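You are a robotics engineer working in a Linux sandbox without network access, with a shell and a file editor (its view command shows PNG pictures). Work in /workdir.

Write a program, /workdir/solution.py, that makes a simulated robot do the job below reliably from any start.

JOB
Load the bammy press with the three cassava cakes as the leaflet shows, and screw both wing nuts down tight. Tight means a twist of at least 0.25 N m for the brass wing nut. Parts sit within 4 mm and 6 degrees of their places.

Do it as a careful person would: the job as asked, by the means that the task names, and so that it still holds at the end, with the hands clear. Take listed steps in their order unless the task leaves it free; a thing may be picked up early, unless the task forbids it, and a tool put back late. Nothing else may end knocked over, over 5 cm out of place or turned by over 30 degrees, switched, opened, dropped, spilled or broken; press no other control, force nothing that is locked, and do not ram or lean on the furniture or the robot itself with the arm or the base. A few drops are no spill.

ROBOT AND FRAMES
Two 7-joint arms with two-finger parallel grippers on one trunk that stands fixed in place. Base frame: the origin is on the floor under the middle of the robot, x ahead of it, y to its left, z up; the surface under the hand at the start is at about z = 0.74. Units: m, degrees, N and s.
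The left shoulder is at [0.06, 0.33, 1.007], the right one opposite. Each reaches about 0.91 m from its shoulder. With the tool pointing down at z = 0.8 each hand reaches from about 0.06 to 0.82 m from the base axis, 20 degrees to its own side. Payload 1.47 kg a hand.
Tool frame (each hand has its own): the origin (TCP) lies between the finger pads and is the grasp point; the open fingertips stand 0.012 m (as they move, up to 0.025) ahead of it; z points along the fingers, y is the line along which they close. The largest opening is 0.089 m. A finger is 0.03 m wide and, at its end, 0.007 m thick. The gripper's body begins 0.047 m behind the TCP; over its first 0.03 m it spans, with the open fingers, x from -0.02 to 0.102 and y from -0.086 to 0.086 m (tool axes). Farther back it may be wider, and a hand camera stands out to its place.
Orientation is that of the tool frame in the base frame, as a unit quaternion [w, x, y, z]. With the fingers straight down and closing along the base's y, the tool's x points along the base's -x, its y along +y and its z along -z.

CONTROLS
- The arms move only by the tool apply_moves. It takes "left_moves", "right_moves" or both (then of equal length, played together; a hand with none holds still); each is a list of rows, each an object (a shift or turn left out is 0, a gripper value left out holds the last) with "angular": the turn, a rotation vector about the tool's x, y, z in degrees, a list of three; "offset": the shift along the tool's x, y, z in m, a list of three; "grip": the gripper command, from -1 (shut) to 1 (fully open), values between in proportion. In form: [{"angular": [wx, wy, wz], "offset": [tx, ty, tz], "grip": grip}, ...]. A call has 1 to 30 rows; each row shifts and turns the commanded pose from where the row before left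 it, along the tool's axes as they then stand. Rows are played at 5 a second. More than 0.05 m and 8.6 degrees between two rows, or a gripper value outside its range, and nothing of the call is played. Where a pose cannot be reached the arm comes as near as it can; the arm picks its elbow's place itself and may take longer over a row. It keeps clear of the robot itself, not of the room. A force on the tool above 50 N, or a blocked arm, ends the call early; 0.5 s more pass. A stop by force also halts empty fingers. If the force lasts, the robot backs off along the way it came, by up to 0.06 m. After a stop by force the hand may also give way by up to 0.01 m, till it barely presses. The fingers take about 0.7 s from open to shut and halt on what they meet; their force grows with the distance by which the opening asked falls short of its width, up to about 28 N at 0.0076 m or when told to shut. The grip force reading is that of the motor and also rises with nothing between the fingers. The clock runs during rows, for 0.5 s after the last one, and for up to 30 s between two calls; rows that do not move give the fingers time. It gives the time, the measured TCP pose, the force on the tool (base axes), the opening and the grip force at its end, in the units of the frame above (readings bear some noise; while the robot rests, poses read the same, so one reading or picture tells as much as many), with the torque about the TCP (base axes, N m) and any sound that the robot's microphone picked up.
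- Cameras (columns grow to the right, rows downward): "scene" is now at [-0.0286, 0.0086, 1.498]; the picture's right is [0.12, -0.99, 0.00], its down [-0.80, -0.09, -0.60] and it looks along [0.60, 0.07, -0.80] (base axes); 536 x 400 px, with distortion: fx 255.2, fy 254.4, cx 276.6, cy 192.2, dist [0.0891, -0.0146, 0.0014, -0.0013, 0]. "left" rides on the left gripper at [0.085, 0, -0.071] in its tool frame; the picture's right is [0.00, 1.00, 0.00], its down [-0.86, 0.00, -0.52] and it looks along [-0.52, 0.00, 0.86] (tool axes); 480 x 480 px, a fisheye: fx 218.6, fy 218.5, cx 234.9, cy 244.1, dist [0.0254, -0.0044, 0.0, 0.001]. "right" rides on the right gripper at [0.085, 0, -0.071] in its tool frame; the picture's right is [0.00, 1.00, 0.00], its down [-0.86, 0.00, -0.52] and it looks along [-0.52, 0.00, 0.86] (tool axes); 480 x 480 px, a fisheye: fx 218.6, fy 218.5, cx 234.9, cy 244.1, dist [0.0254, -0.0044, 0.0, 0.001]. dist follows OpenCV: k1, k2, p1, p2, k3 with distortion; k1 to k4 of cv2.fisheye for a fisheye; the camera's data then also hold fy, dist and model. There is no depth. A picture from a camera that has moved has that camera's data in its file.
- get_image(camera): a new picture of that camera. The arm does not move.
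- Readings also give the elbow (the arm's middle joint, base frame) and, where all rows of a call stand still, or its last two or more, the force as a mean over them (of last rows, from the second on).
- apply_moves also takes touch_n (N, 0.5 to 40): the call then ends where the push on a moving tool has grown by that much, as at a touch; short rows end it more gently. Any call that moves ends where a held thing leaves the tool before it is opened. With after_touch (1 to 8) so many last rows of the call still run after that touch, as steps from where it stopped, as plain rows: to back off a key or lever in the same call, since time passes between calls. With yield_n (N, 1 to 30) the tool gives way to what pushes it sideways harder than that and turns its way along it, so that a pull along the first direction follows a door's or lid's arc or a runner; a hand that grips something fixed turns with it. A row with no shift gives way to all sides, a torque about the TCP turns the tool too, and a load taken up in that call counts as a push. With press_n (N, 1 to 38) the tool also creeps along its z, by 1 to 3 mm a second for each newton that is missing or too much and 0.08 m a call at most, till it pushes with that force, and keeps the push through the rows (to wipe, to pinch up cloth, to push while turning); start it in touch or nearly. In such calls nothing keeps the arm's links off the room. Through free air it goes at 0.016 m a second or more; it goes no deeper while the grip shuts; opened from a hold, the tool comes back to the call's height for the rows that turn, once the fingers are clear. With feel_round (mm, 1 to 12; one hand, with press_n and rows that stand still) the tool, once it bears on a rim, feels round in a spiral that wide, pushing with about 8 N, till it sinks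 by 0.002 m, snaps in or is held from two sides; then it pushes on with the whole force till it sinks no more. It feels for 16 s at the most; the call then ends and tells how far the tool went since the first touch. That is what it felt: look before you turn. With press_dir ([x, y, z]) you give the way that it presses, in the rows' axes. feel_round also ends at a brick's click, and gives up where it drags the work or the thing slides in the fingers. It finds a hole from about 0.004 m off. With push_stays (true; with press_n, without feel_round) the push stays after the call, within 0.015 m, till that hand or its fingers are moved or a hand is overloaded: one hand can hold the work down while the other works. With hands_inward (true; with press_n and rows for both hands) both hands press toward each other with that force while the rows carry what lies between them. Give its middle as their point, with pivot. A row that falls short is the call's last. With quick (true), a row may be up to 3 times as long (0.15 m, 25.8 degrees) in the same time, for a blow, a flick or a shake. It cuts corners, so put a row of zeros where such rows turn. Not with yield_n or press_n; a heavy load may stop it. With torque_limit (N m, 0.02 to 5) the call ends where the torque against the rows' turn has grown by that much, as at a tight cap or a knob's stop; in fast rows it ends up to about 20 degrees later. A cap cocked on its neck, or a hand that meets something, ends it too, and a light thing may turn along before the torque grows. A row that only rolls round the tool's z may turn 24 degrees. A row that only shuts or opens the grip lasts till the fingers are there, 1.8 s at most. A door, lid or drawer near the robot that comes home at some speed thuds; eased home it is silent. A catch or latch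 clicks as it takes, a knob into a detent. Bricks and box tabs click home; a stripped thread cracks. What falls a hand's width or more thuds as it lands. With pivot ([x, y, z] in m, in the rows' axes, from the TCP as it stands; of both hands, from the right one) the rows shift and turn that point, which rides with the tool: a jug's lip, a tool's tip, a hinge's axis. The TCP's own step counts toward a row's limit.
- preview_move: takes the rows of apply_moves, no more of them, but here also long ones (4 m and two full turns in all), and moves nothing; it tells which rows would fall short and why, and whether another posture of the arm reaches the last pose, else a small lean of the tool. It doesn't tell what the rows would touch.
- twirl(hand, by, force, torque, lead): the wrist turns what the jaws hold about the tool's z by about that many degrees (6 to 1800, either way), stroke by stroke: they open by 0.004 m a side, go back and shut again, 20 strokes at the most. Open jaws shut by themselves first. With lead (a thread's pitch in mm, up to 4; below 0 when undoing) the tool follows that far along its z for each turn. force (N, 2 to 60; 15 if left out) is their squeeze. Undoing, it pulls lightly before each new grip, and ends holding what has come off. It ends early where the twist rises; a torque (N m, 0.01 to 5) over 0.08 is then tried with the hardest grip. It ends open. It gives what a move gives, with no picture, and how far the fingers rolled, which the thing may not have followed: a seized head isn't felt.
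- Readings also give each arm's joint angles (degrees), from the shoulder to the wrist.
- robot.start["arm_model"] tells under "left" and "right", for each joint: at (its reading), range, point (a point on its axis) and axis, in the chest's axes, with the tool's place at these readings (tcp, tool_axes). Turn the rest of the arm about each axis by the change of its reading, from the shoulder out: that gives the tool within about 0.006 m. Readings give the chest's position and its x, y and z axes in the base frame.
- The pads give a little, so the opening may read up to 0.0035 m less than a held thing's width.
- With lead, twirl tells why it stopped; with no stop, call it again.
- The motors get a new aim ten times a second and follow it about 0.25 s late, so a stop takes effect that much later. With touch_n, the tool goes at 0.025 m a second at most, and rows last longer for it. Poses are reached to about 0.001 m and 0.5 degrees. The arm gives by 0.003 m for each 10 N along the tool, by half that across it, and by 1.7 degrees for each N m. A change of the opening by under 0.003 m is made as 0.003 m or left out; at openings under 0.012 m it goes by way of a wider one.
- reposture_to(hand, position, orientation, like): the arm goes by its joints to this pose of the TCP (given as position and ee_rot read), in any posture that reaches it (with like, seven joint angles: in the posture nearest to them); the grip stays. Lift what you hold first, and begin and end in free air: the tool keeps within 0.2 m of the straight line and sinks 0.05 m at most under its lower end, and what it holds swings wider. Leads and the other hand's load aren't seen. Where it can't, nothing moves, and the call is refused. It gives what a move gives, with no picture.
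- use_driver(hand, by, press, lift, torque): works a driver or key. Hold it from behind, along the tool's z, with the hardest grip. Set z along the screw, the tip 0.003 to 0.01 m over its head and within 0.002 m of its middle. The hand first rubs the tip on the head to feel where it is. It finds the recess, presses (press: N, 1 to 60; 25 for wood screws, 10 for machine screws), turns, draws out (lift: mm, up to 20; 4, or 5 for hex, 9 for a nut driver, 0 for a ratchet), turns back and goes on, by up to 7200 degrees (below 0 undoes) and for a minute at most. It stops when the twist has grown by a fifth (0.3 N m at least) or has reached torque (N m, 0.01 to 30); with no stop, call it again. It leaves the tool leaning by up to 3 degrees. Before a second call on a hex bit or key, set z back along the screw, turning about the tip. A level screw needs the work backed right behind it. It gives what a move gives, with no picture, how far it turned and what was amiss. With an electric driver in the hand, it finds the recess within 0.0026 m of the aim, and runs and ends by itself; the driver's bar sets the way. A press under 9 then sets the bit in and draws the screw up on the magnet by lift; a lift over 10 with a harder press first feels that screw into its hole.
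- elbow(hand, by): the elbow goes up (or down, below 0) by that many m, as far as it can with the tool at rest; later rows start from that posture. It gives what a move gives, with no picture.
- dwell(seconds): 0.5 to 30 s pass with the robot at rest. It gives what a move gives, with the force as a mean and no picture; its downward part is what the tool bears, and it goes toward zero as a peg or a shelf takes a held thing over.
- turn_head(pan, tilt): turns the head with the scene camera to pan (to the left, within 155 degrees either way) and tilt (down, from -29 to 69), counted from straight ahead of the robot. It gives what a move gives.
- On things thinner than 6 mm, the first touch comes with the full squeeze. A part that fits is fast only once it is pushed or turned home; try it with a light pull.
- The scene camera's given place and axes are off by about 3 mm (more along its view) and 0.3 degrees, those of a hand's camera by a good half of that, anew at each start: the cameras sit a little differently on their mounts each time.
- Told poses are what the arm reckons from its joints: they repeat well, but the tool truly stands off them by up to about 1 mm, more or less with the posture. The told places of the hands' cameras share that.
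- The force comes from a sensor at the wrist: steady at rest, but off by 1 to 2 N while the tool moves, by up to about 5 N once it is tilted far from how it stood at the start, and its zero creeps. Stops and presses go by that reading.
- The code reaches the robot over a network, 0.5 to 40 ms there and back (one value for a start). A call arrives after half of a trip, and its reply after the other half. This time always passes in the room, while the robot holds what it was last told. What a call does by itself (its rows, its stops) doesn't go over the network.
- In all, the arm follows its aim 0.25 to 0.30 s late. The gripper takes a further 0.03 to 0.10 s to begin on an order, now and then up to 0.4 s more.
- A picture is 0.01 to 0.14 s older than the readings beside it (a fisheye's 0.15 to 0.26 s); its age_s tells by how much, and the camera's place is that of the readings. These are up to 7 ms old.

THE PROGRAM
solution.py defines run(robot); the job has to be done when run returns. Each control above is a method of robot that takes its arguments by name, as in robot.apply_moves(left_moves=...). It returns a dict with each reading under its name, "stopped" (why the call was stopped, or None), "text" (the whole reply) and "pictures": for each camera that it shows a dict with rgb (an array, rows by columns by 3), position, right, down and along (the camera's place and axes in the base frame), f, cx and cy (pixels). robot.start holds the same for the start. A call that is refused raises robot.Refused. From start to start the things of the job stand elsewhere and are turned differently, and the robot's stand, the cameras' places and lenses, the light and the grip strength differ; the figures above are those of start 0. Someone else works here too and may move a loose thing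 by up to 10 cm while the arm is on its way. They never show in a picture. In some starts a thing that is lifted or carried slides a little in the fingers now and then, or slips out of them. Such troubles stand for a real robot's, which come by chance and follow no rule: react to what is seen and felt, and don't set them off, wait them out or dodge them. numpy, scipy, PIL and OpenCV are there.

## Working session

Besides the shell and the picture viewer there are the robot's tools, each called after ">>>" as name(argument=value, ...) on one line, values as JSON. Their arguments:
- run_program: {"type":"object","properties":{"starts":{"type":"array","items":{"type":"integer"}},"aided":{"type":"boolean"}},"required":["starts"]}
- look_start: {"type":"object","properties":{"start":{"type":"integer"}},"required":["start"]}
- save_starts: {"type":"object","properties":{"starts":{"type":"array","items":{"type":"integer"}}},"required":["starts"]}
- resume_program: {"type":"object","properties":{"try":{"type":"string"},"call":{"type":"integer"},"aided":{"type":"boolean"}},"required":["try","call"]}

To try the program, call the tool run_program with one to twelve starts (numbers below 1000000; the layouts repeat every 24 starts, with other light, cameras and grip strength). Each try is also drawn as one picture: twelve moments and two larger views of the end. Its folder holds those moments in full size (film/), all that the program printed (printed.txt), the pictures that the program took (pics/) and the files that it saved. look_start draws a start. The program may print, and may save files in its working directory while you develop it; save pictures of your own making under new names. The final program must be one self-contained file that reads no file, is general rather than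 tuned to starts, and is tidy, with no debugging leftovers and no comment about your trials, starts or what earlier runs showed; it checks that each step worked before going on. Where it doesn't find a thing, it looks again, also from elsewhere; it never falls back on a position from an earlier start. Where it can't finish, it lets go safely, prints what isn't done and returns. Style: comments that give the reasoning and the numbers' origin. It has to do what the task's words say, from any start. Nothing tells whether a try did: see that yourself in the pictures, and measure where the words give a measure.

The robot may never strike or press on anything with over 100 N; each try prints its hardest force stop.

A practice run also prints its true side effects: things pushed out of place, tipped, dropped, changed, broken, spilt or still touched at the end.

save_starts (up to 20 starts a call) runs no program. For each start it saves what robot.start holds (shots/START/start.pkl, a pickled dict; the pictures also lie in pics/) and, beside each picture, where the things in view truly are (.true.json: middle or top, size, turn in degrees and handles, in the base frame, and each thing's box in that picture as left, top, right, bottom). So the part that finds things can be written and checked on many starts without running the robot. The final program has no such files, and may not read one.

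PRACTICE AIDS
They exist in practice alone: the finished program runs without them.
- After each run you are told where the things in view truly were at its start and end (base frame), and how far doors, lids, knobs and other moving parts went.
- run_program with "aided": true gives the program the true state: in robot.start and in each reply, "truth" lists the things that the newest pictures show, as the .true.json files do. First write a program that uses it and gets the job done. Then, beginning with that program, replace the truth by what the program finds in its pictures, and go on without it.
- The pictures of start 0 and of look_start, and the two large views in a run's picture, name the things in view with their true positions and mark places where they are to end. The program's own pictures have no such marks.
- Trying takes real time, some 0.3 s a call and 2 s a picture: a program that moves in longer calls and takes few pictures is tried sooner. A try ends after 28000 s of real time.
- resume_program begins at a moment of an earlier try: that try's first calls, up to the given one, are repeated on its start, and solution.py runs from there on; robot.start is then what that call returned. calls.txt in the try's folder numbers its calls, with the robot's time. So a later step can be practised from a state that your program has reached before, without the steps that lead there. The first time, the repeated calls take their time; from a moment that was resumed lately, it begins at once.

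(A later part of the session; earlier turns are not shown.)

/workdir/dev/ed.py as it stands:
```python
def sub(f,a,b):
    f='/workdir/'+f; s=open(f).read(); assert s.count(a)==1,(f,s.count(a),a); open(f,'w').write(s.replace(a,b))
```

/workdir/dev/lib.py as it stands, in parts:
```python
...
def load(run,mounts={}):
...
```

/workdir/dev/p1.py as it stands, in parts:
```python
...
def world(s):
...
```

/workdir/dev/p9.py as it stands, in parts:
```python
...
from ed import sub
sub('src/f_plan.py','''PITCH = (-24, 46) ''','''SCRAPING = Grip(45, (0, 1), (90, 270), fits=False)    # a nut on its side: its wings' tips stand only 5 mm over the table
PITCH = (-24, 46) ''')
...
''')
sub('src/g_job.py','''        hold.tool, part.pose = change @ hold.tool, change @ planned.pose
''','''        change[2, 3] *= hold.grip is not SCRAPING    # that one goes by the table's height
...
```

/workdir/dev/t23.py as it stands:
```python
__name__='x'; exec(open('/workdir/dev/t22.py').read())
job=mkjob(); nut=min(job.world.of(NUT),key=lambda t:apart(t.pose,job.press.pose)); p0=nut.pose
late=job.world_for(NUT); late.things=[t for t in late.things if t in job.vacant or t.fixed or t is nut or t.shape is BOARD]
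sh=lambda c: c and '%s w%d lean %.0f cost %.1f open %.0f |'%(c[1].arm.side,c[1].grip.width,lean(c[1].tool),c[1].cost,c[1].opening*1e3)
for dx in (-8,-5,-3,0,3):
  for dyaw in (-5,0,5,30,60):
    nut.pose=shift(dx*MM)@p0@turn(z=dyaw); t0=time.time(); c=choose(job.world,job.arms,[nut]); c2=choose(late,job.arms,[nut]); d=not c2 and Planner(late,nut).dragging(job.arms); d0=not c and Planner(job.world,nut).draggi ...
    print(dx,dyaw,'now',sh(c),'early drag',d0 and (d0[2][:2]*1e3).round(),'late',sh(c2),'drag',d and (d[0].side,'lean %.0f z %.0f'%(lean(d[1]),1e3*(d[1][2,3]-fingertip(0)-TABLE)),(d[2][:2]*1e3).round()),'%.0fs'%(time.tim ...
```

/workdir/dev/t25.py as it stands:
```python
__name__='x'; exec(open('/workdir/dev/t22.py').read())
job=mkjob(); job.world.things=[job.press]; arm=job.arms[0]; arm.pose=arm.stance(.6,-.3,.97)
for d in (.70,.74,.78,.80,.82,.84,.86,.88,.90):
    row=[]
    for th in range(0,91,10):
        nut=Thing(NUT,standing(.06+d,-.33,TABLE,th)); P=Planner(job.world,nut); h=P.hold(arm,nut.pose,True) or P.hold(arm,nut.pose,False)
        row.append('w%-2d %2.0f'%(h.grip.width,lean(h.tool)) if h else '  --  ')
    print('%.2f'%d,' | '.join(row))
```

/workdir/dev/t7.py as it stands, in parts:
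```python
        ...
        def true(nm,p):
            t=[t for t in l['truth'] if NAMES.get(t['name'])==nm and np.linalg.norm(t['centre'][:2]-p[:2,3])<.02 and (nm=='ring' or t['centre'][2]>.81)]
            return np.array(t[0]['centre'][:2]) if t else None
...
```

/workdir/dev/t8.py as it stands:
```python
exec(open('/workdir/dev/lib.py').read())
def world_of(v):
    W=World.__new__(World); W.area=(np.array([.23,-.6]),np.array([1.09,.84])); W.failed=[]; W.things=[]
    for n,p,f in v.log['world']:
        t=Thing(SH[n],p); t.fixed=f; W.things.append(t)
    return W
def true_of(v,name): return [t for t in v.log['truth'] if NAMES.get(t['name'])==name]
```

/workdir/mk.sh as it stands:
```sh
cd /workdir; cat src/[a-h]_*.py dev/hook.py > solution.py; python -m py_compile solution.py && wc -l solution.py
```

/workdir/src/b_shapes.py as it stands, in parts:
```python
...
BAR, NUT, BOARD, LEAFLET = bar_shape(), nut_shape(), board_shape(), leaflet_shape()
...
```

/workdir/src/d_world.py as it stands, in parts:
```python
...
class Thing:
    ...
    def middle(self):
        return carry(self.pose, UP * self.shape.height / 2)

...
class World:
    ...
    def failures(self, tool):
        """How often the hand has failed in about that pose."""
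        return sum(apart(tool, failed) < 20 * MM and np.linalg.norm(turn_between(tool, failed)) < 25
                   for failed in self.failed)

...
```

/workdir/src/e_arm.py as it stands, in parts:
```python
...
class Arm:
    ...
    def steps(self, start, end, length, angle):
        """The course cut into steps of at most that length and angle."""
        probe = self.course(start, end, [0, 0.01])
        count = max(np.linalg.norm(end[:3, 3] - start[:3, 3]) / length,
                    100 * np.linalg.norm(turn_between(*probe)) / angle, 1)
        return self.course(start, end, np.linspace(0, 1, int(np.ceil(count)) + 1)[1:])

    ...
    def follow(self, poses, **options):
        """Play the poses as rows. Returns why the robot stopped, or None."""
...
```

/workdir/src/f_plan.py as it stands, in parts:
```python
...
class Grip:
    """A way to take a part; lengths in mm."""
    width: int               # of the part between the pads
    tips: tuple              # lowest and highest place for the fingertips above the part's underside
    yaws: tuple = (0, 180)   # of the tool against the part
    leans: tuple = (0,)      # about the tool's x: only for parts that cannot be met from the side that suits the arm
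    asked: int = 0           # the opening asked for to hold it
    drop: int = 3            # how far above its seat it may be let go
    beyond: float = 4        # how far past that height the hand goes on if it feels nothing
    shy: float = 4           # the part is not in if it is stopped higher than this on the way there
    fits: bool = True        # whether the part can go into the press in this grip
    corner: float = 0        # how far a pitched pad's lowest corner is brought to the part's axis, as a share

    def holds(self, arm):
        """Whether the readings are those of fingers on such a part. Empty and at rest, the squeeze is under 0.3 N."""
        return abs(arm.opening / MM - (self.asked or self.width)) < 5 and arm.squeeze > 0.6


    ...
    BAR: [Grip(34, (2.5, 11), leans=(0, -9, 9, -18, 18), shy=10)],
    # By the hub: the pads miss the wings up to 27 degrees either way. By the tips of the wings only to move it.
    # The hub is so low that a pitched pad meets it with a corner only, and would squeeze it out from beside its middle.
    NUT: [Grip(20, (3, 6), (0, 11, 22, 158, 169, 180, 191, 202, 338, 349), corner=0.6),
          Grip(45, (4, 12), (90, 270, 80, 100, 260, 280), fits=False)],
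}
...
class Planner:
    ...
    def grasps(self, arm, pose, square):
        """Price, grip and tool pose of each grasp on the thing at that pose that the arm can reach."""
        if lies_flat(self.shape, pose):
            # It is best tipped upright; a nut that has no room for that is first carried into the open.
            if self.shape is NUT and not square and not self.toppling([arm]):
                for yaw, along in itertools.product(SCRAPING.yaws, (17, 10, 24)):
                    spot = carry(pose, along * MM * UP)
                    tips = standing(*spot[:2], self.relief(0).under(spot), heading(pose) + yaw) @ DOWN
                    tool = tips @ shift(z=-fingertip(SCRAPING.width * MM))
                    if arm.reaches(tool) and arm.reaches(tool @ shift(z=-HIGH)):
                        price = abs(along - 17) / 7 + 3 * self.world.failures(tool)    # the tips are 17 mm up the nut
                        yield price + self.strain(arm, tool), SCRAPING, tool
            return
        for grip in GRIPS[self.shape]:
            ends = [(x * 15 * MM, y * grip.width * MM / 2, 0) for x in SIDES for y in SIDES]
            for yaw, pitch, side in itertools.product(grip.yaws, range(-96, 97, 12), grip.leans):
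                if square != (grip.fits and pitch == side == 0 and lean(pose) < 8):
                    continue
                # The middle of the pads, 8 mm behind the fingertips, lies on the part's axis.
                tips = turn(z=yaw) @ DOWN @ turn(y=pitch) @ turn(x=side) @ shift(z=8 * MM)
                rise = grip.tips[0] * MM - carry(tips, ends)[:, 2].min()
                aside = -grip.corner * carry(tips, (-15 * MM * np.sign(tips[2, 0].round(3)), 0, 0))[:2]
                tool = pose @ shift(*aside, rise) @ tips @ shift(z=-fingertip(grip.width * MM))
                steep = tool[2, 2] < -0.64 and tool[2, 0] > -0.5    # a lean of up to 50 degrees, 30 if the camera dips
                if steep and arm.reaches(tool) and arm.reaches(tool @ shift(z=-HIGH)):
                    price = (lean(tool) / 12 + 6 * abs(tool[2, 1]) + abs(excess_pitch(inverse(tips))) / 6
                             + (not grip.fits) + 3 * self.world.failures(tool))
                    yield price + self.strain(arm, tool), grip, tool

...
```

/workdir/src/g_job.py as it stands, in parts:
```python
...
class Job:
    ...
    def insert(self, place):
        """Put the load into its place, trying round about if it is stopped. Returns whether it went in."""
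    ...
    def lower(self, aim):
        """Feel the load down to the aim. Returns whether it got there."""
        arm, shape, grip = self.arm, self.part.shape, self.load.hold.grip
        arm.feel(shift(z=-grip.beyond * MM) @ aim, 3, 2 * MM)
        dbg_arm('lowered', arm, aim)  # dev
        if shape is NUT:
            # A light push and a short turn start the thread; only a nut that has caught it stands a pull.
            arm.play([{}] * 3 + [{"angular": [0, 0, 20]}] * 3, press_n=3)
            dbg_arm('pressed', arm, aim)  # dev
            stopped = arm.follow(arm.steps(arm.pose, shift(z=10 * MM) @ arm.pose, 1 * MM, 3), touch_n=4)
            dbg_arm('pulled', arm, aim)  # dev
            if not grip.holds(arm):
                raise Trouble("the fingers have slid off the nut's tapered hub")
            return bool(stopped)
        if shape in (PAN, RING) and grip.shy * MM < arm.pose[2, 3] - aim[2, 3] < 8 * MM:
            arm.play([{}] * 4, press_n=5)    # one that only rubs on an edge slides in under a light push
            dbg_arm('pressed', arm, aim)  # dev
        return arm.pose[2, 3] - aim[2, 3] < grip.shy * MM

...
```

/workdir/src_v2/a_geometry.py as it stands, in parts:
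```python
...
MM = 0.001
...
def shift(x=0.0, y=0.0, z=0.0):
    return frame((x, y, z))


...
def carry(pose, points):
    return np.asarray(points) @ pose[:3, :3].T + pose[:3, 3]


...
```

```bash
cd /workdir && cat dev/hook.py; cat dev/t22.py; cat dev/seq.py; cat dev/ed.py
```

```text
# ---- dev hook
import pickle, time, traceback
LOG=[]; T0=time.time(); DBG=open('debug.txt','w'); CALLS=[0]
np.set_printoptions(precision=2,suppress=True,linewidth=200)
NAMES={'drip pan':'pan','pierced ring':'ring','cassava cake':'cake','wooden plunger':'plunger','press bar':'bar','brass wing nut':'nut','cassava board':'board','leaflet':'leaflet'}
def dbg(*a): print(*a,file=DBG,flush=True)
def _f(v,n=1): return ' '.join('%.*f'%(n,x) for x in v)
def _true(view,thing,middle):
    c=[t for t in view.truth or [] if NAMES.get(t['name'])==thing.shape.name]
    return min(c,key=lambda t:np.linalg.norm(t['centre']-middle)) if c else None
def dbg_thing(tag,thing,view):
    t=_true(view,thing,thing.middle)
    dbg('  ',tag,thing.shape.name,_f(thing.middle*1e3),'yaw %.1f lean %.0f'%(heading(thing.pose),lean(thing.pose)),'' if not t else '| err '+_f((thing.middle-t['centre'])*1e3)+' yaw %.0f tilt %.0f'%(t['yaw'],t['tilt']))
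def dbg_held(thing,load,seen,fit,view,arm):
    h=UP*thing.shape.height/2; t=_true(view,thing,carry(arm.pose@load.held,h))
    LOG[-1]['held']=(thing.shape.name,load.held.copy())
    dbg('   held %.2f seen-thought'%fit.score,_f((carry(seen,h)-carry(load.held,h))*1e3),'|',_f(turn_between(inverse(load.held),inverse(seen))),'' if not t else '| true-thought '+_f((carry(inverse(arm.pose),t['centre'])-carry(load.held,h))*1e3)+' tilt %.0f'%t['tilt'],'w %.1f sq %.1f'%(arm.opening*1e3,arm.squeeze))
def dbg_arm(tag,a,g=None):
    txt=a.reply['text']; k=max(txt.find('sound'),txt.find('heard'))
    dbg('  ',tag,'#%d t %.0f'%(CALLS[0],a.reply['t']),'w %.1f sq %.1f'%(a.opening*1e3,a.squeeze),'F',_f(a.force),'T',_f(a.torque,2),'' if g is None else 'err '+_f((a.pose[:3,3]-g[:3,3])*1e3)+' | '+_f(turn_between(g,a.pose)),(a.reply['stopped'] or '')[:50],txt[k-10:k+80] if k>=0 else '')
def dbg_world(w): dbg('world',w.area,', '.join('%s %s'%(t.shape.name,_f(t.middle*1e3,0))+(' lean %.0f'%lean(t.pose))*int(lean(t.pose)>1) for t in w.things))
def look(self):
    self.read(self.robot.dwell(seconds=0.5))
    r=self.robot.get_image(camera=self.side); picture=r["pictures"][self.side]
    LOG.append(dict(tag=traceback.extract_stack()[-2].name,hand=self.side,pic=dict(picture),last={k:v for k,v in self.reply.items() if k not in('pictures','text','truth')},truth=r.get('truth'),mount=self.mount.copy(),bias=self.bias.copy(),world=[(t.shape.name,t.pose.copy(),t.fixed) for t in JOB[0].world.things] if JOB[0].world else []))
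    LOG[-1]['pic']['png']=cv2.imencode('.png',LOG[-1]['pic'].pop('rgb'))[1]
    v=View(picture,self.pose,self.opening,self.mount,self.bias); v.n=len(LOG)-1; v.truth=r.get('truth')
    dbg(f'      pic {v.n} {LOG[-1]["tag"]} {self.side} #{CALLS[0]} t={self.reply["t"]:.0f}')
    return v
Arm.look=look
JOB=[None]; _init=Job.__init__
def init(self,robot): JOB[0]=self; _init(self,robot)
Job.__init__=init
class Proxy:
    def __init__(self,r): self._r=r; self.start=r.start; self.Refused=r.Refused
    def __getattr__(self,n):
        f=getattr(self._r,n)
        def call(**k):
            CALLS[0]+=1
            try: r=f(**k)
            except self.Refused as e: dbg('   REFUSED',n,str(e)[:200]); raise
            if r.get('stopped') and 'touch_n' not in k and 'torque_limit' not in k: dbg('   STOPPED',n,'#%d'%CALLS[0],r['stopped'][:200])
            return r
        return call
_run=run
def run(robot):
    try: _run(Proxy(robot))
    except Exception: dbg(traceback.format_exc()); raise
    finally:
        pickle.dump(LOG,open('log.pkl','wb')); print('real time',round(time.time()-T0),'pictures',len(LOG))
exec(open('/workdir/dev/t8.py').read())
def dbg(*a): pass
class R:
    start=pickle.load(open(sorted(glob.glob('/workdir/shots/*/start.pkl'))[0],'rb'))
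V=load('029_start163'); v=[v for v in V if v.log['tag']=='examine'][0]
def mkjob():
    job=Job(R); job.world=world_of(v); job.press=job.world.of(PRESS)[0]
    job.vacant=[Thing(shape,job.press.pose@shift(x*MM,0,h*MM)) for shape,(h,spots) in STACK.items() for x in spots]
    return job
if __name__=='__main__':
    job=mkjob()
    for t in job.world.things: print(t.shape.name,t.pose[:3,3],'%.0f'%heading(t.pose))
    nut=min(job.world.of(NUT),key=lambda t:apart(t.pose,job.press.pose)); p0=nut.pose
    for dx in (-3,-1.5,0,1.5,3):
      for dyaw in (-5,0,5):
        nut.pose=shift(dx*MM)@p0@turn(z=dyaw); c=choose(job.world,job.arms,[nut]); c2=choose(job.world.supposing(without=job.world.of(BAR)[0]),job.arms,[nut])
        print(dx,dyaw,*[c and '%s w%d lean %.0f cost %.1f open %.0f |'%(c[1].arm.side,c[1].grip.width,lean(c[1].tool),c[1].cost,c[1].opening*1e3) for c in (c,c2)])
"""dev: list a clean run's pictures with the TCP pose: run first [last]; sheet of given indices"""
import glob,json,sys,numpy as np,cv2
run='/workdir/runs/'+sys.argv[1]
L=[l.split() for l in open(run+'/calls.txt')]
files=[f for f in sorted(glob.glob(run+'/pics/*.json')) if 'scene' not in f and not f.split('/')[-1].startswith('000')]
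C=np.array([[0,1,0],[-.86,0,-.52],[-.52,0,.86]]).T; C/=np.linalg.norm(C,axis=0)
k=0; seq=''; which=eval(sys.argv[2])
for n,t,_,name in L:
    if name=='get_image':
        p=json.load(open(files[k])); T=np.array([p['right'],p['down'],p['along']]).T@np.linalg.inv(C); tcp=np.array(p['position'])-T@np.array([.085,0,-.071])
        if k in which: print(k,'#'+n,t,seq if len(seq)<14 else '%d calls'%len(seq),files[k].split('_')[-1][0],(tcp*1e3).round(),'z',T[:,2].round(2),'y',T[:,1].round(2))
        k+=1; seq=''
    else: seq+=name[0]
if len(sys.argv)>3:
    ims=[]
    for i in eval(sys.argv[3]):
        im=cv2.resize(cv2.imread(files[i][:-4]+'png')[150:390,115:355],(300,300),interpolation=cv2.INTER_CUBIC); im=(255*(im/255.)**.75).astype(np.uint8); cv2.putText(im,str(i),(4,16),0,.6,(0,255,255),1); ims.append(im)
    while len(ims)%5: ims.append(ims[0]*0)
    cv2.imwrite('/workdir/v/a.png',np.vstack([np.hstack(ims[i:i+5]) for i in range(0,len(ims),5)]))
def sub(f,a,b):
    f='/workdir/'+f; s=open(f).read(); assert s.count(a)==1,(f,s.count(a),a); open(f,'w').write(s.replace(a,b))
```

```bash
cd /workdir && ls shots | tr '\n' ' '; echo; cat > dev/t26.py <<'E'
import glob,json,pickle,numpy as np
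seen={}
for d in sorted(glob.glob('/workdir/shots/*')):
    s=int(''.join(c for c in d.split('/')[-1] if c.isdigit()))
    nuts={}
    for f in glob.glob(d+'/pics/*.true.json'):
        t=json.load(open(f)); t=t if isinstance(t,list) else t.get('things',t)
        for o in t:
            if 'nut' in o['name']: nuts[tuple(np.round(o.get('centre',o.get('middle')),3)[:2])]=o.get('yaw',o.get('turn'))
    for p,y in nuts.items():
        sh=np.array([.06,.33*np.sign(p[1])]); r=np.array(p)-sh
        if np.linalg.norm(r)>.68: print(s,s%24,p,'dist %.3f'%np.linalg.norm(r),'wing vs radial %.0f'%((y-np.degrees(np.arctan2(r[1],r[0]))+90)%180-90))
E
python dev/t26.py; python dev/t25.py
```

```text
0 1 10 11 12 13 14 15 16 17 18 19 2 20 21 22 23 3 4 5 6 7 8 9 
0 0 (np.float64(0.723), np.float64(0.491)) dist 0.682 wing vs radial -48
0 0 (np.float64(0.798), np.float64(-0.079)) dist 0.780 wing vs radial 15
10 10 (np.float64(0.865), np.float64(-0.148)) dist 0.825 wing vs radial 9
11 11 (np.float64(0.744), np.float64(0.533)) dist 0.713 wing vs radial 19
12 12 (np.float64(0.825), np.float64(-0.377)) dist 0.766 wing vs radial -41
13 13 (np.float64(0.827), np.float64(0.181)) dist 0.781 wing vs radial -76
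14 14 (np.float64(0.771), np.float64(0.07)) dist 0.757 wing vs radial -47
15 15 (np.float64(0.875), np.float64(-0.207)) dist 0.824 wing vs radial 81
2 2 (np.float64(0.783), np.float64(0.274)) dist 0.725 wing vs radial 34
2 2 (np.float64(0.769), np.float64(-0.317)) dist 0.709 wing vs radial 11
22 22 (np.float64(0.787), np.float64(-0.027)) dist 0.788 wing vs radial 52
23 23 (np.float64(0.825), np.float64(0.097)) dist 0.800 wing vs radial -22
3 3 (np.float64(0.768), np.float64(0.251)) dist 0.712 wing vs radial -7
5 5 (np.float64(0.729), np.float64(0.043)) dist 0.728 wing vs radial 78
9 9 (np.float64(0.74), np.float64(-0.228)) dist 0.688 wing vs radial -7
0.70 w20  0 | w20  0 | w20  0 | w20  0 | w20  0 | w20  0 | w20  0 | w20  0 | w20  0 | w20  0
0.74 w20 12 | w20 12 | w20 12 | w20 12 | w20 12 | w20 12 | w20 12 | w20 24 | w45 12 | w45 12
0.78 w20 24 | w20 24 | w20 24 | w20 24 | w20 24 | w20 24 | w20 36 | w45 24 | w45 24 | w45 24
0.80 w20 36 | w20 36 | w20 36 | w20 36 | w20 36 | w20 36 | w20 36 | w45 24 | w45 24 | w45 24
0.82 w20 36 | w20 36 | w20 36 | w20 36 | w20 36 | w20 36 | w45 36 | w45 36 | w45 36 | w45 36
0.84 w20 36 | w20 36 | w20 36 | w20 36 | w20 48 | w20 48 | w45 48 | w45 36 | w45 36 | w45 36
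0.86 w20 48 | w20 48 | w20 48 | w20 48 | w20 48 |   --   | w45 48 | w45 48 | w45 48 | w45 48
0.88   --   |   --   |   --   |   --   |   --   |   --   |   --   |   --   |   --   |   --  
0.90   --   |   --   |   --   |   --   |   --   |   --   |   --   |   --   |   --   |   --  
```

```bash
cd /workdir && python dev/seq.py 044_start250 'range(85,125)'; head -30 dev/t8.py
```

```text
85 #435 654.6 aaaad l [767. 193. 795.] z [ 0.15 -0.   -0.99] y [-0.99  0.06 -0.15]
86 #444 673.7 aaaaarad l [521. 170. 886.] z [-0.01 -0.   -1.  ] y [-1.    0.01  0.01]
87 #448 677.9 aad l [523. 171. 810.] z [ 0.  0. -1.] y [-1.    0.01 -0.  ]
88 #454 685.8 aaaad l [523. 171. 789.] z [-0. -0. -1.] y [-1. -0.  0.]
89 #457 689.0 ad l [519. 168. 891.] z [-0.    0.01 -1.  ] y [-1. -0.  0.]
90 #463 700.3 aaaad l [637. 169. 912.] z [-0. -0. -1.] y [-1.  0.  0.]
91 #468 707.4 arad l [683. 410. 886.] z [-0. -0. -1.] y [ 0.69 -0.72 -0.  ]
92 #472 711.6 aad l [683. 410. 812.] z [ 0.01  0.   -1.  ] y [ 0.68 -0.74  0.  ]
93 #478 718.9 aaaad l [683. 409. 790.] z [-0.  0. -1.] y [ 0.68 -0.74 -0.  ]
94 #481 722.9 ad l [636. 318. 929.] z [-0.  0. -1.] y [ 1.   -0.03 -0.  ]
95 #487 732.5 aaaad l [639. 317. 908.] z [ 0.01  0.   -1.  ] y [ 0.48 -0.88  0.  ]
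96 #494 742.1 aaarad l [639. 316. 928.] z [ 0. -0. -1.] y [-0.89  0.45 -0.  ]
97 #499 749.5 arad l [638. 316. 929.] z [-0.  0. -1.] y [ 0.55 -0.83 -0.  ]
98 #504 770.7 arad l [639. 317. 943.] z [-0.  0. -1.] y [ 1.   -0.02 -0.  ]
99 #601 915.4 96 calls r [ 788. -165.  870.] z [ 0.58  0.12 -0.81] y [ 0.21 -0.98  0.01]
100 #605 919.4 aad r [ 833. -153.  809.] z [ 0.58  0.12 -0.81] y [ 0.2  -0.98 -0.  ]
101 #611 926.9 aaaad r [ 858. -149.  797.] z [ 0.58  0.11 -0.81] y [ 0.2  -0.98  0.01]
102 #613 928.0 d r [ 858. -149.  797.] z [ 0.58  0.11 -0.81] y [ 0.2  -0.98  0.01]
103 #620 936.9 aaarad r [ 701. -185.  929.] z [-0. -0. -1.] y [-0.38 -0.92  0.  ]
104 #625 944.6 arad r [ 701. -184.  930.] z [ 0. -0. -1.] y [ 0.79  0.61 -0.  ]
105 #630 953.9 arad r [ 795. -158.  870.] z [ 0.58  0.09 -0.81] y [ 0.17 -0.99  0.  ]
106 #634 958.7 aad r [ 838. -153.  810.] z [ 0.58  0.11 -0.81] y [ 0.19 -0.98 -0.  ]
107 #644 974.1 aaaaaarad r [ 701. -184.  930.] z [ 0.  0. -1.] y [-0.84 -0.55 -0.  ]
108 #649 981.5 arad r [ 702. -184.  930.] z [-0.  0. -1.] y [ 0.99 -0.13 -0.  ]
109 #654 989.9 arad r [ 788. -121.  850.] z [ 0.73 -0.16 -0.67] y [-0.21 -0.98  0.  ]
110 #658 995.0 aad r [ 846. -166.  801.] z [ 0.62  0.4  -0.67] y [ 0.54 -0.84 -0.01]
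111 #668 1010.6 aaaaaarad r [ 701. -184.  930.] z [-0.  0. -1.] y [-0.98  0.21  0.  ]
112 #673 1018.2 arad r [ 700. -183.  929.] z [-0.  0. -1.] y [ 0.74 -0.67 -0.  ]
113 #678 1026.8 arad r [ 799. -151.  851.] z [ 0.73  0.13 -0.67] y [ 0.17 -0.99  0.  ]
114 #682 1030.7 aad r [ 853. -141.  801.] z [ 0.73  0.15 -0.67] y [ 0.19 -0.98 -0.01]
115 #692 1045.5 aaaaaarad r [ 700. -179.  929.] z [-0. -0. -1.] y [-0.37 -0.93  0.  ]
116 #697 1053.3 arad r [ 700. -178.  929.] z [-0.  0. -1.] y [ 0.79  0.62 -0.  ]
117 #702 1063.0 arad r [ 700. -179.  930.] z [-0.  0. -1.] y [-0.84 -0.55  0.  ]
118 #707 1070.3 arad r [ 700. -178.  929.] z [-0.  0. -1.] y [ 0.99 -0.12 -0.  ]
119 #712 1079.8 arad r [ 700. -179.  929.] z [-0.   -0.01 -1.  ] y [-0.98  0.2   0.  ]
120 #717 1087.5 arad r [ 700. -179.  930.] z [-0.    0.01 -1.  ] y [ 0.75 -0.66 -0.01]
121 #722 1095.1 arad r [ 700. -179.  929.] z [-0. -0. -1.] y [-0.38 -0.93  0.  ]
122 #727 1102.8 arad r [ 700. -179.  930.] z [ 0.  0. -1.] y [0.79 0.62 0.  ]
123 #732 1112.2 arad r [ 699. -179.  930.] z [-0.  0. -1.] y [-0.84 -0.54  0.  ]
124 #737 1119.6 arad r [ 700. -178.  929.] z [-0. -0. -1.] y [ 0.99 -0.11 -0.  ]
exec(open('/workdir/dev/lib.py').read())
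def world_of(v):
    W=World.__new__(World); W.area=(np.array([.23,-.6]),np.array([1.09,.84])); W.failed=[]; W.things=[]
    for n,p,f in v.log['world']:
        t=Thing(SH[n],p); t.fixed=f; W.things.append(t)
    return W
def true_of(v,name): return [t for t in v.log['truth'] if NAMES.get(t['name'])==name]
```

```bash
cd /workdir && cp -r src src_v4 && python - <<'E'
import sys; sys.path.insert(0,'dev')
from ed import sub
sub('src/f_plan.py','''    corner: float = 0        # how far a pitched pad's lowest corner is brought to the part's axis, as a share
''','''    corner: int = 0          # if given, how far from the part's axis a pitched pad's lowest corner meets it
    risk: float = 0          # the price of each degree of pitch, for a grip that is unsure when pitched
''')
sub('src/f_plan.py','''        return abs(arm.opening / MM - (self.asked or self.width)) < 5 and arm.squeeze > 0.6''',
'''        return abs(arm.opening / MM - (self.asked or self.width)) < min(5, 0.7 * self.width) and arm.squeeze > 0.6''')
sub('src/f_plan.py','''    # By the hub: the pads miss the wings up to 27 degrees either way. By the tips of the wings only to move it.
    # The hub is so low that a pitched pad meets it with a corner only, and would squeeze it out from beside its middle.
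    NUT: [Grip(20, (3, 6), (0, 11, 22, 158, 169, 180, 191, 202, 338, 349), corner=0.6),
''','''    # By the hub: the pads miss the wings up to 27 degrees either way. The hub is so low that a pitched pad meets it
    # with a corner only, and may squeeze it out; so it is rather moved by a wing's faces, or by the wings' tips.
    NUT: [Grip(20, (3, 6), (0, 11, 22, 158, 169, 180, 191, 202, 338, 349), corner=3, risk=0.12),
          Grip(4, (13, 16), (0, 11, 169, 180, 191, 349), fits=False, corner=16),
''')
sub('src/f_plan.py','''                aside = -grip.corner * carry(tips, (-15 * MM * np.sign(tips[2, 0].round(3)), 0, 0))[:2]
''','''                aside = np.zeros(2)
                if grip.corner and pitch:
                    corner = carry(tips, (-15 * MM * np.sign(tips[2, 0]), 0, 0))[:2]
                    aside = (grip.corner * MM * np.sign(tips[2, 0] * -tips[0, 0]), 0) - corner
''')
sub('src/f_plan.py','''                             + (not grip.fits) + 3 * self.world.failures(tool))''',
'''                             + (not grip.fits) + grip.risk * abs(pitch) + 3 * self.world.failures(tool))''')
E
cat dev/lib.py | head -30; sh mk.sh; python dev/t25.py
```

```text
import glob,pickle,json,sys,time
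for f in sorted(glob.glob("/workdir/src/[a-g]_*.py")): exec(compile(open(f).read(),f,'exec'))
np.set_printoptions(linewidth=200,precision=4,suppress=True)
def tq(p,q): return frame(p,Rotation.from_quat([q[1],q[2],q[3],q[0]]).as_matrix())
def load(run,mounts={}):
    L=pickle.load(open(f'/workdir/runs/{run}/log.pkl','rb')); V=[]
    for l in L:
        h=l['hand']
        if 'png' in l['pic']: l['pic']['rgb']=cv2.imdecode(l['pic'].pop('png'),1)
        if 'last' in l: T=tq(l['last'][h+'_position'],l['last'][h+'_ee_rot']); w=l['last'][h+'_gripper_width']
        else: T=tq(l['pos'],l['q']); w=l['w']
        B=l.get('bias',np.eye(4)); v=View(l['pic'],B@T,w,mounts.get(h,l.get('mount',np.zeros(6))),B); v.log=l; V.append(v)
    return V
def overlay(v,items,size=380,r=None,centre=None,others=()):
    pts=[]
    for shape,pose in items:
        for tr in traces(v,shape,pose,others): pts.append(v.project(carry(pose,tr[0])))
    pts=np.vstack(pts) if pts else np.array([[240.,240]])
    c=(pts.min(0)+pts.max(0))/2 if centre is None else np.array(centre,float)
    r=r or max(20,(pts.max(0)-pts.min(0)).max()/2+8); sc=size/(2*r)
    M=np.array([[sc,0,size/2-c[0]*sc],[0,sc,size/2-c[1]*sc]])
    im=cv2.warpAffine(v.image,M,(size,size),flags=cv2.INTER_CUBIC)
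    im=(255*(np.clip(im,0,255)/255.)**.8).astype(np.uint8)[...,::-1].copy()
    for p in pts@M[:,:2].T+M[:,2]: cv2.circle(im,tuple((p*16).round().astype(int)),16,(255,0,255),-1,cv2.LINE_AA,4)
    return im
def sheet(ims,fn='/workdir/v/a.png',n=4,labels=None):
    ims=list(ims)
    if labels:
        for im,l in zip(ims,labels): cv2.putText(im,str(l),(4,16),0,.5,(0,255,255),1,cv2.LINE_AA)
    while len(ims)%n: ims.append(ims[0]*0)
1845 solution.py
0.70 w20  0 | w20  0 | w20  0 | w20  0 | w20  0 | w20  0 | w20  0 | w20  0 | w20  0 | w20  0
0.74 w4  12 | w4  12 | w4  12 | w4  12 | w4  12 | w45 12 | w45 12 | w45 12 | w45 12 | w45 12
0.78 w4  24 | w4  24 | w4  24 | w4  24 | w4  24 | w45 24 | w45 24 | w45 24 | w45 24 | w45 24
0.80 w4  24 | w4  24 | w4  24 | w4  24 | w4  36 | w45 36 | w45 36 | w45 24 | w45 24 | w45 24
0.82 w4  36 | w4  36 | w4  36 | w4  36 | w4  36 | w45 36 | w45 36 | w45 36 | w45 36 | w45 36
0.84 w4  36 | w4  36 | w4  36 | w4  36 | w4  48 | w45 48 | w45 48 | w45 36 | w45 36 | w45 36
0.86 w4  48 | w4  48 | w4  48 | w4  48 | w4  48 |   --   | w45 48 | w45 48 | w45 48 | w45 48
0.88 w4  48 | w4  48 | w4  48 |   --   |   --   |   --   |   --   |   --   |   --   |   --  
0.90   --   |   --   |   --   |   --   |   --   |   --   |   --   |   --   |   --   |   --  
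```

```bash
cd /workdir && python - <<'E'
import sys; sys.path.insert(0,'dev')
from ed import sub
sub('src/f_plan.py','''                aside = np.zeros(2)
                if grip.corner and pitch:
                    corner = carry(tips, (-15 * MM * np.sign(tips[2, 0]), 0, 0))[:2]
                    aside = (grip.corner * MM * np.sign(tips[2, 0] * -tips[0, 0]), 0) - corner
''','''                x, y, _ = carry(tips, (-15 * MM * np.sign(tips[2, 0]), 0, 0))    # the lowest corner
                aside = (np.copysign(grip.corner * MM, x) - x, -y) if grip.corner and pitch else (0, 0)
''')
E
sh mk.sh && cat dev/resume.py dev/lies.py >> solution.py; cat dev/lies.py; python dev/t23.py 2>&1 | tail -20; python dev/t22.py | tail -16
```

```text
1843 solution.py
_round=Job.look_round
def look_round(self,arm,pose):
    views=_round(self,arm,pose); seen={}
    if self.part and traceback.extract_stack()[-2].name=='find':
        for v in views:
            for t in v.truth or []:
                if NAMES.get(t['name'])==self.part.shape.name and not any(o.shape is self.part.shape and np.linalg.norm(o.middle-t['centre'])<.004 for o in self.world.things):
                    seen['%s tilt %.0f'%(_f(np.array(t['centre'])*1e3,0),t['tilt'])]=1
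        dbg('LIES',self.part.shape.name,' / '.join(seen) or 'unseen','pics',views[0].n,views[1].n)
    return views
Job.look_round=look_round
-5 -5 now left w45 lean 0 cost 3.1 open 55 | early drag False late left w45 lean 0 cost 3.1 open 55 | drag False 1s
-5 0 now right w4 lean 12 cost 4.2 open 14 | early drag False late right w4 lean 12 cost 4.2 open 14 | drag False 1s
-5 5 now right w4 lean 12 cost 4.5 open 14 | early drag False late right w4 lean 12 cost 4.5 open 14 | drag False 1s
-5 30 now left w20 lean 12 cost 7.0 open 26 | early drag False late None drag ('left', 'lean 0 z 16', array([ 35., -35.])) 1s
-5 60 now left w20 lean 0 cost 2.1 open 30 | early drag False late left w20 lean 0 cost 4.6 open 26 | drag False 0s
-3 -5 now left w45 lean 0 cost 1.6 open 61 | early drag False late left w45 lean 0 cost 3.1 open 55 | drag False 0s
-3 0 now left w4 lean 0 cost 2.8 open 14 | early drag False late right w4 lean 12 cost 4.3 open 14 | drag False 1s
-3 5 now right w4 lean 12 cost 4.6 open 14 | early drag False late right w4 lean 12 cost 4.6 open 14 | drag False 1s
-3 30 now left w4 lean 0 cost 5.5 open 10 | early drag False late None drag ('left', 'lean 0 z 17', array([ 35., -35.])) 1s
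-3 60 now left w20 lean 0 cost 0.6 open 36 | early drag False late left w20 lean 0 cost 2.1 open 30 | drag False 0s
0 -5 now right w45 lean 12 cost 2.7 open 61 | early drag False late left w45 lean 0 cost 1.6 open 61 | drag False 0s
0 0 now left w45 lean 0 cost 1.6 open 61 | early drag False late right w4 lean 12 cost 3.0 open 20 | drag False 0s
0 5 now left w20 lean 0 cost 4.3 open 26 | early drag False late left w4 lean 0 cost 3.0 open 14 | drag False 0s
0 30 now left w20 lean 0 cost 4.5 open 26 | early drag False late None drag ('left', 'lean 0 z 18', array([ 35., -35.])) 1s
0 60 now left w20 lean 0 cost 0.6 open 36 | early drag False late left w20 lean 0 cost 0.6 open 36 | drag False 1s
3 -5 now right w45 lean 12 cost 2.6 open 61 | early drag False late left w45 lean 0 cost 1.6 open 61 | drag False 0s
3 0 now right w45 lean 12 cost 2.7 open 61 | early drag False late left w45 lean 0 cost 1.6 open 61 | drag False 0s
3 5 now left w20 lean 0 cost 4.3 open 26 | early drag False late left w4 lean 0 cost 3.0 open 14 | drag False 0s
3 30 now left w20 lean 0 cost 2.0 open 30 | early drag False late None drag None 1s
3 60 now left w20 lean 0 cost 0.6 open 36 | early drag False late left w20 lean 0 cost 0.6 open 36 | drag False 0s
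nut [ 0.6953 -0.1702  0.74  ] 104
-3 -5 left w45 lean 0 cost 1.6 open 61 | left w45 lean 0 cost 1.6 open 61 |
-3 0 left w4 lean 0 cost 2.8 open 14 | left w4 lean 0 cost 2.8 open 14 |
-3 5 right w4 lean 12 cost 4.6 open 14 | right w4 lean 24 cost 3.4 open 20 |
-1.5 -5 left w45 lean 0 cost 1.6 open 61 | left w45 lean 0 cost 1.6 open 61 |
-1.5 0 left w4 lean 0 cost 2.8 open 14 | left w4 lean 0 cost 2.8 open 14 |
-1.5 5 left w4 lean 0 cost 2.9 open 14 | left w4 lean 0 cost 2.9 open 14 |
0 -5 right w45 lean 12 cost 2.7 open 61 | right w4 lean 12 cost 2.7 open 20 |
0 0 left w45 lean 0 cost 1.6 open 61 | left w45 lean 0 cost 1.6 open 61 |
0 5 left w20 lean 0 cost 4.3 open 26 | right w4 lean 24 cost 3.5 open 20 |
1.5 -5 right w45 lean 12 cost 2.6 open 61 | right w45 lean 12 cost 2.6 open 61 |
1.5 0 right w4 lean 12 cost 3.9 open 20 | right w4 lean 12 cost 3.0 open 20 |
1.5 5 right w4 lean 12 cost 4.2 open 20 | right w4 lean 12 cost 3.3 open 20 |
3 -5 right w45 lean 12 cost 2.6 open 61 | right w45 lean 12 cost 2.6 open 61 |
3 0 right w45 lean 12 cost 2.7 open 61 | right w45 lean 12 cost 2.7 open 61 |
3 5 left w20 lean 0 cost 4.3 open 26 | right w4 lean 12 cost 3.3 open 20 |
```

>>> resume_program(try="044_start250", call=596, aided=true)

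```text
start 250: the program ran to its end; ended at 1232 s after 209 calls; force stops 0; side effects: none; picture: runs/045_start250/film.png
truly, at the start (base frame, m): drip pan middle [0.461, 0.3, 0.749], turned 78.0 degrees; pierced ring middle [0.872, 0.451, 0.759], turned 62.0 degrees; cassava cake middle [0.64, -0.045, 0.76], turned -153.0 degrees; wooden plunger middle [0.747, -0.177, 0.763], turned 105.0 degrees; pierced ring middle [0.708, 0.521, 0.759], turned 63.0 degrees; cassava cake middle [0.774, -0.091, 0.751], turned 91.0 degrees; wooden plunger middle [0.514, 0.101, 0.763], turned 12.0 degrees; pierced ring middle [0.53, 0.513, 0.759], turned -173.0 degrees; cassava cake middle [0.538, 0.012, 0.751], turned -125.0 degrees; wooden plunger middle [0.669, -0.371, 0.763], turned 66.0 degrees; press bar middle [0.769, 0.194, 0.751], turned 87.0 degrees; brass wing nut middle [0.682, 0.411, 0.752], turned -138.0 degrees; brass wing nut middle [0.865, -0.148, 0.752], turned -158.0 degrees; cassava board middle [0.591, -0.178, 0.746], turned -97.0 degrees
truly, at the end (base frame, m): drip pan middle [0.638, 0.17, 0.779], turned 89.0 degrees; pierced ring middle [0.637, 0.093, 0.793], turned 150.0 degrees; wooden plunger middle [0.638, 0.172, 0.819], turned 165.0 degrees; pierced ring middle [0.639, 0.245, 0.793], turned -118.0 degrees; wooden plunger middle [0.639, 0.245, 0.819], turned 11.0 degrees; pierced ring middle [0.638, 0.171, 0.793], turned 157.0 degrees; wooden plunger middle [0.637, 0.092, 0.819], turned -55.0 degrees; press bar middle [0.638, 0.17, 0.853], turned 90.0 degrees; brass wing nut middle [0.638, 0.318, 0.876], turned -118.0 degrees; brass wing nut middle [0.638, 0.022, 0.876], turned -81.0 degrees
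Trying again: the fingers have slid off the nut's tapered hub.
The press is loaded and both wing nuts are tight.
real time 780 pictures 28
```

```bash
cd /workdir && grep -v 'tighten\|stroke' runs/045_start250/debug.txt | cut -c1-230
```

```text
      pic 0 survey right #5 t=913
      pic 1 survey right #8 t=917
      pic 2 survey right #11 t=920
      pic 3 survey right #14 t=924
      pic 4 survey left #18 t=927
      pic 5 survey left #21 t=930
      pic 6 survey left #24 t=935
      pic 7 survey left #27 t=939
      pic 8 calibrate left #31 t=945
      pic 9 calibrate left #34 t=948
      pic 10 calibrate left #37 t=953
      pic 11 calibrate left #40 t=957
calibrated left 0.67 [637.96 169.29] 89.97 [ 0.59  2.53 -1.24] [-0.04 -0.11  0.01]
      pic 12 calibrate right #46 t=967
      pic 13 calibrate right #49 t=971
      pic 14 calibrate right #52 t=975
      pic 15 calibrate right #55 t=979
calibrated right 0.81 [636.34 170.37] 90.06 [ 1.44  1.41 -2.08] [ 0.06  0.19 -0.01]
world (array([ 0.28, -0.54]), array([1.09, 0.88])) press 638 169 808, board 591 -179 746, leaflet 1029 141 873, nut 865 -149 752
      pic 16 survey right #60 t=997
world (array([ 0.28, -0.54]), array([1.09, 0.88])) press 638 169 808, board 591 -179 746, leaflet 1029 141 873, nut 865 -149 752, pan 638 170 779, ring 639 245 793, ring 638 171 793, ring 637 93 793, cake 639 245 785, cake 638 171
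== nut [ 0.86 -0.15  0.74] right  lean 36 cost 4.1 997.1
      pic 17 examine right #64 t=1003
   measured 0.99 nut 864.9 -149.6 751.7 yaw 21.0 lean 0 | err -0.1 -1.6 -0.3 yaw -158 tilt 0
      pic 18 examine right #68 t=1007
   measured 0.98 nut 864.7 -149.9 751.7 yaw 22.0 lean 0 | err -0.3 -1.9 -0.3 yaw -158 tilt 0
   down #70 t 1011 w 19.6 sq 0.1 F 1.4 0.2 0.6 T -0.03 0.19 0.05 err -0.0 -0.1 -0.1 | 0.4 0.1 0.1  
   shut #71 t 1012 w 3.9 sq 24.4 F 1.5 0.4 0.8 T -0.04 0.19 0.03 err -0.0 -0.1 -0.1 | 0.4 0.2 0.1  
      pic 19 take right #74 t=1014
   held 0.75 seen-thought -0.3 -0.5 0.5 | 0.0 0.0 0.0 | true-thought 1.1 -2.2 1.0 tilt 0 w 3.9 sq 24.9
   set down #76 t 1021 w 3.9 sq 25.2 F 1.4 0.6 0.9 T -0.11 0.16 0.06 err 0.5 -0.2 -0.7 | -0.3 0.2 0.0 stopped in row 12 (right hand): the force on the t 
== nut [ 0.7  -0.1   0.74] right square lean 0 cost 0.1 1023.4
      pic 20 examine right #83 t=1030
   measured 0.96 nut 695.9 -102.6 751.7 yaw 49.1 lean 0 | err -0.1 -1.6 -0.3 yaw -131 tilt 0
      pic 21 examine right #87 t=1035
   measured 0.98 nut 695.4 -102.8 751.7 yaw 49.1 lean 0 | err -0.6 -1.8 -0.3 yaw -131 tilt 0
   down #89 t 1040 w 36.1 sq 0.0 F 1.3 0.3 0.5 T -0.03 0.17 0.00 err 0.8 -0.4 0.1 | -0.2 -0.2 0.0  
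   shut #90 t 1041 w 19.6 sq 26.3 F 1.5 0.1 0.8 T -0.02 0.18 0.00 err 0.9 -0.4 0.1 | -0.2 -0.2 0.0  
      pic 22 take right #93 t=1043
   held 0.94 seen-thought -0.0 -0.8 -0.7 | 0.0 -0.0 0.0 | true-thought 1.4 -2.3 -0.0 tilt 0 w 19.6 sq 27.2
      pic 23 insert right #96 t=1047
   held 0.95 seen-thought 0.0 0.7 1.5 | -0.0 0.0 0.0 | true-thought 3.4 0.0 0.5 tilt 0 w 19.6 sq 26.7
   align 1.00 63 [-0.87  0.73]
   over #97 t 1049 w 19.6 sq 26.7 F 1.4 0.1 0.3 T 0.00 0.20 -0.01 err 0.4 -0.2 0.2 | 0.1 -0.1 0.0  
   lowered #98 t 1051 w 18.9 sq 26.8 F 3.4 -0.9 -1.2 T -0.04 0.16 0.00 err 1.7 -1.2 1.0 | -0.1 0.3 0.0 stopped in row 7 (right hand): the force on the to 
   pressed #99 t 1053 w 18.4 sq 26.7 F -0.4 -4.0 4.7 T -0.09 0.30 0.02 err 0.6 -1.0 2.1 | 0.0 0.3 59.9  
   pulled #100 t 1056 w 3.9 sq 25.1 F 3.6 0.4 3.2 T -0.06 0.14 -0.04 err 1.2 0.4 9.0 | -0.3 0.4 60.0 stopped in row 11 (right hand): the force on the t 
!! TROUBLE the fingers have slid off the nut's tapered hub
      pic 24 recover right #102 t=1057
   held 0.84 seen-thought -0.0 -0.7 6.7 | 0.0 -0.0 -0.0 | true-thought -0.3 -0.9 8.7 tilt 0 w 3.9 sq 25.3
      pic 25 look_round right #109 t=1066
      pic 26 look_round right #114 t=1074
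LIES nut 638 22 884 tilt 0 pics 25 26
   hunted nut ('0.83', array([638.16,  22.01, 873.52]), 'lean 3')
   hunted nut 637.8 21.6 885.2 yaw 117.6 lean 3 | err -0.2 -0.4 1.2 yaw -119 tilt 0
      pic 27 resume_screwing right #119 t=1095
   align 0.97 76 [-0.03  0.14]
```

```bash
cd /workdir && python - <<'E'
import sys; sys.path.insert(0,'dev')
from ed import sub
sub('src/g_job.py','''            stopped = arm.follow(arm.steps(arm.pose, shift(z=10 * MM) @ arm.pose, 1 * MM, 3), touch_n=4)
''','''            opening = arm.opening
            stopped = arm.follow(arm.steps(arm.pose, shift(z=10 * MM) @ arm.pose, 1 * MM, 3), touch_n=4)
''')
sub('src/g_job.py','''            return bool(stopped)
''','''            return bool(stopped) or arm.opening < opening - 1 * MM    # or it has stayed, and the pads crept up its taper
''')
E
sh mk.sh; awk 'length>120' src/*.py | grep -v '# dev'
```

```text
1844 solution.py
            return bool(stopped) or arm.opening < opening - 1 * MM    # or it has stayed, and the pads crept up its taper
```

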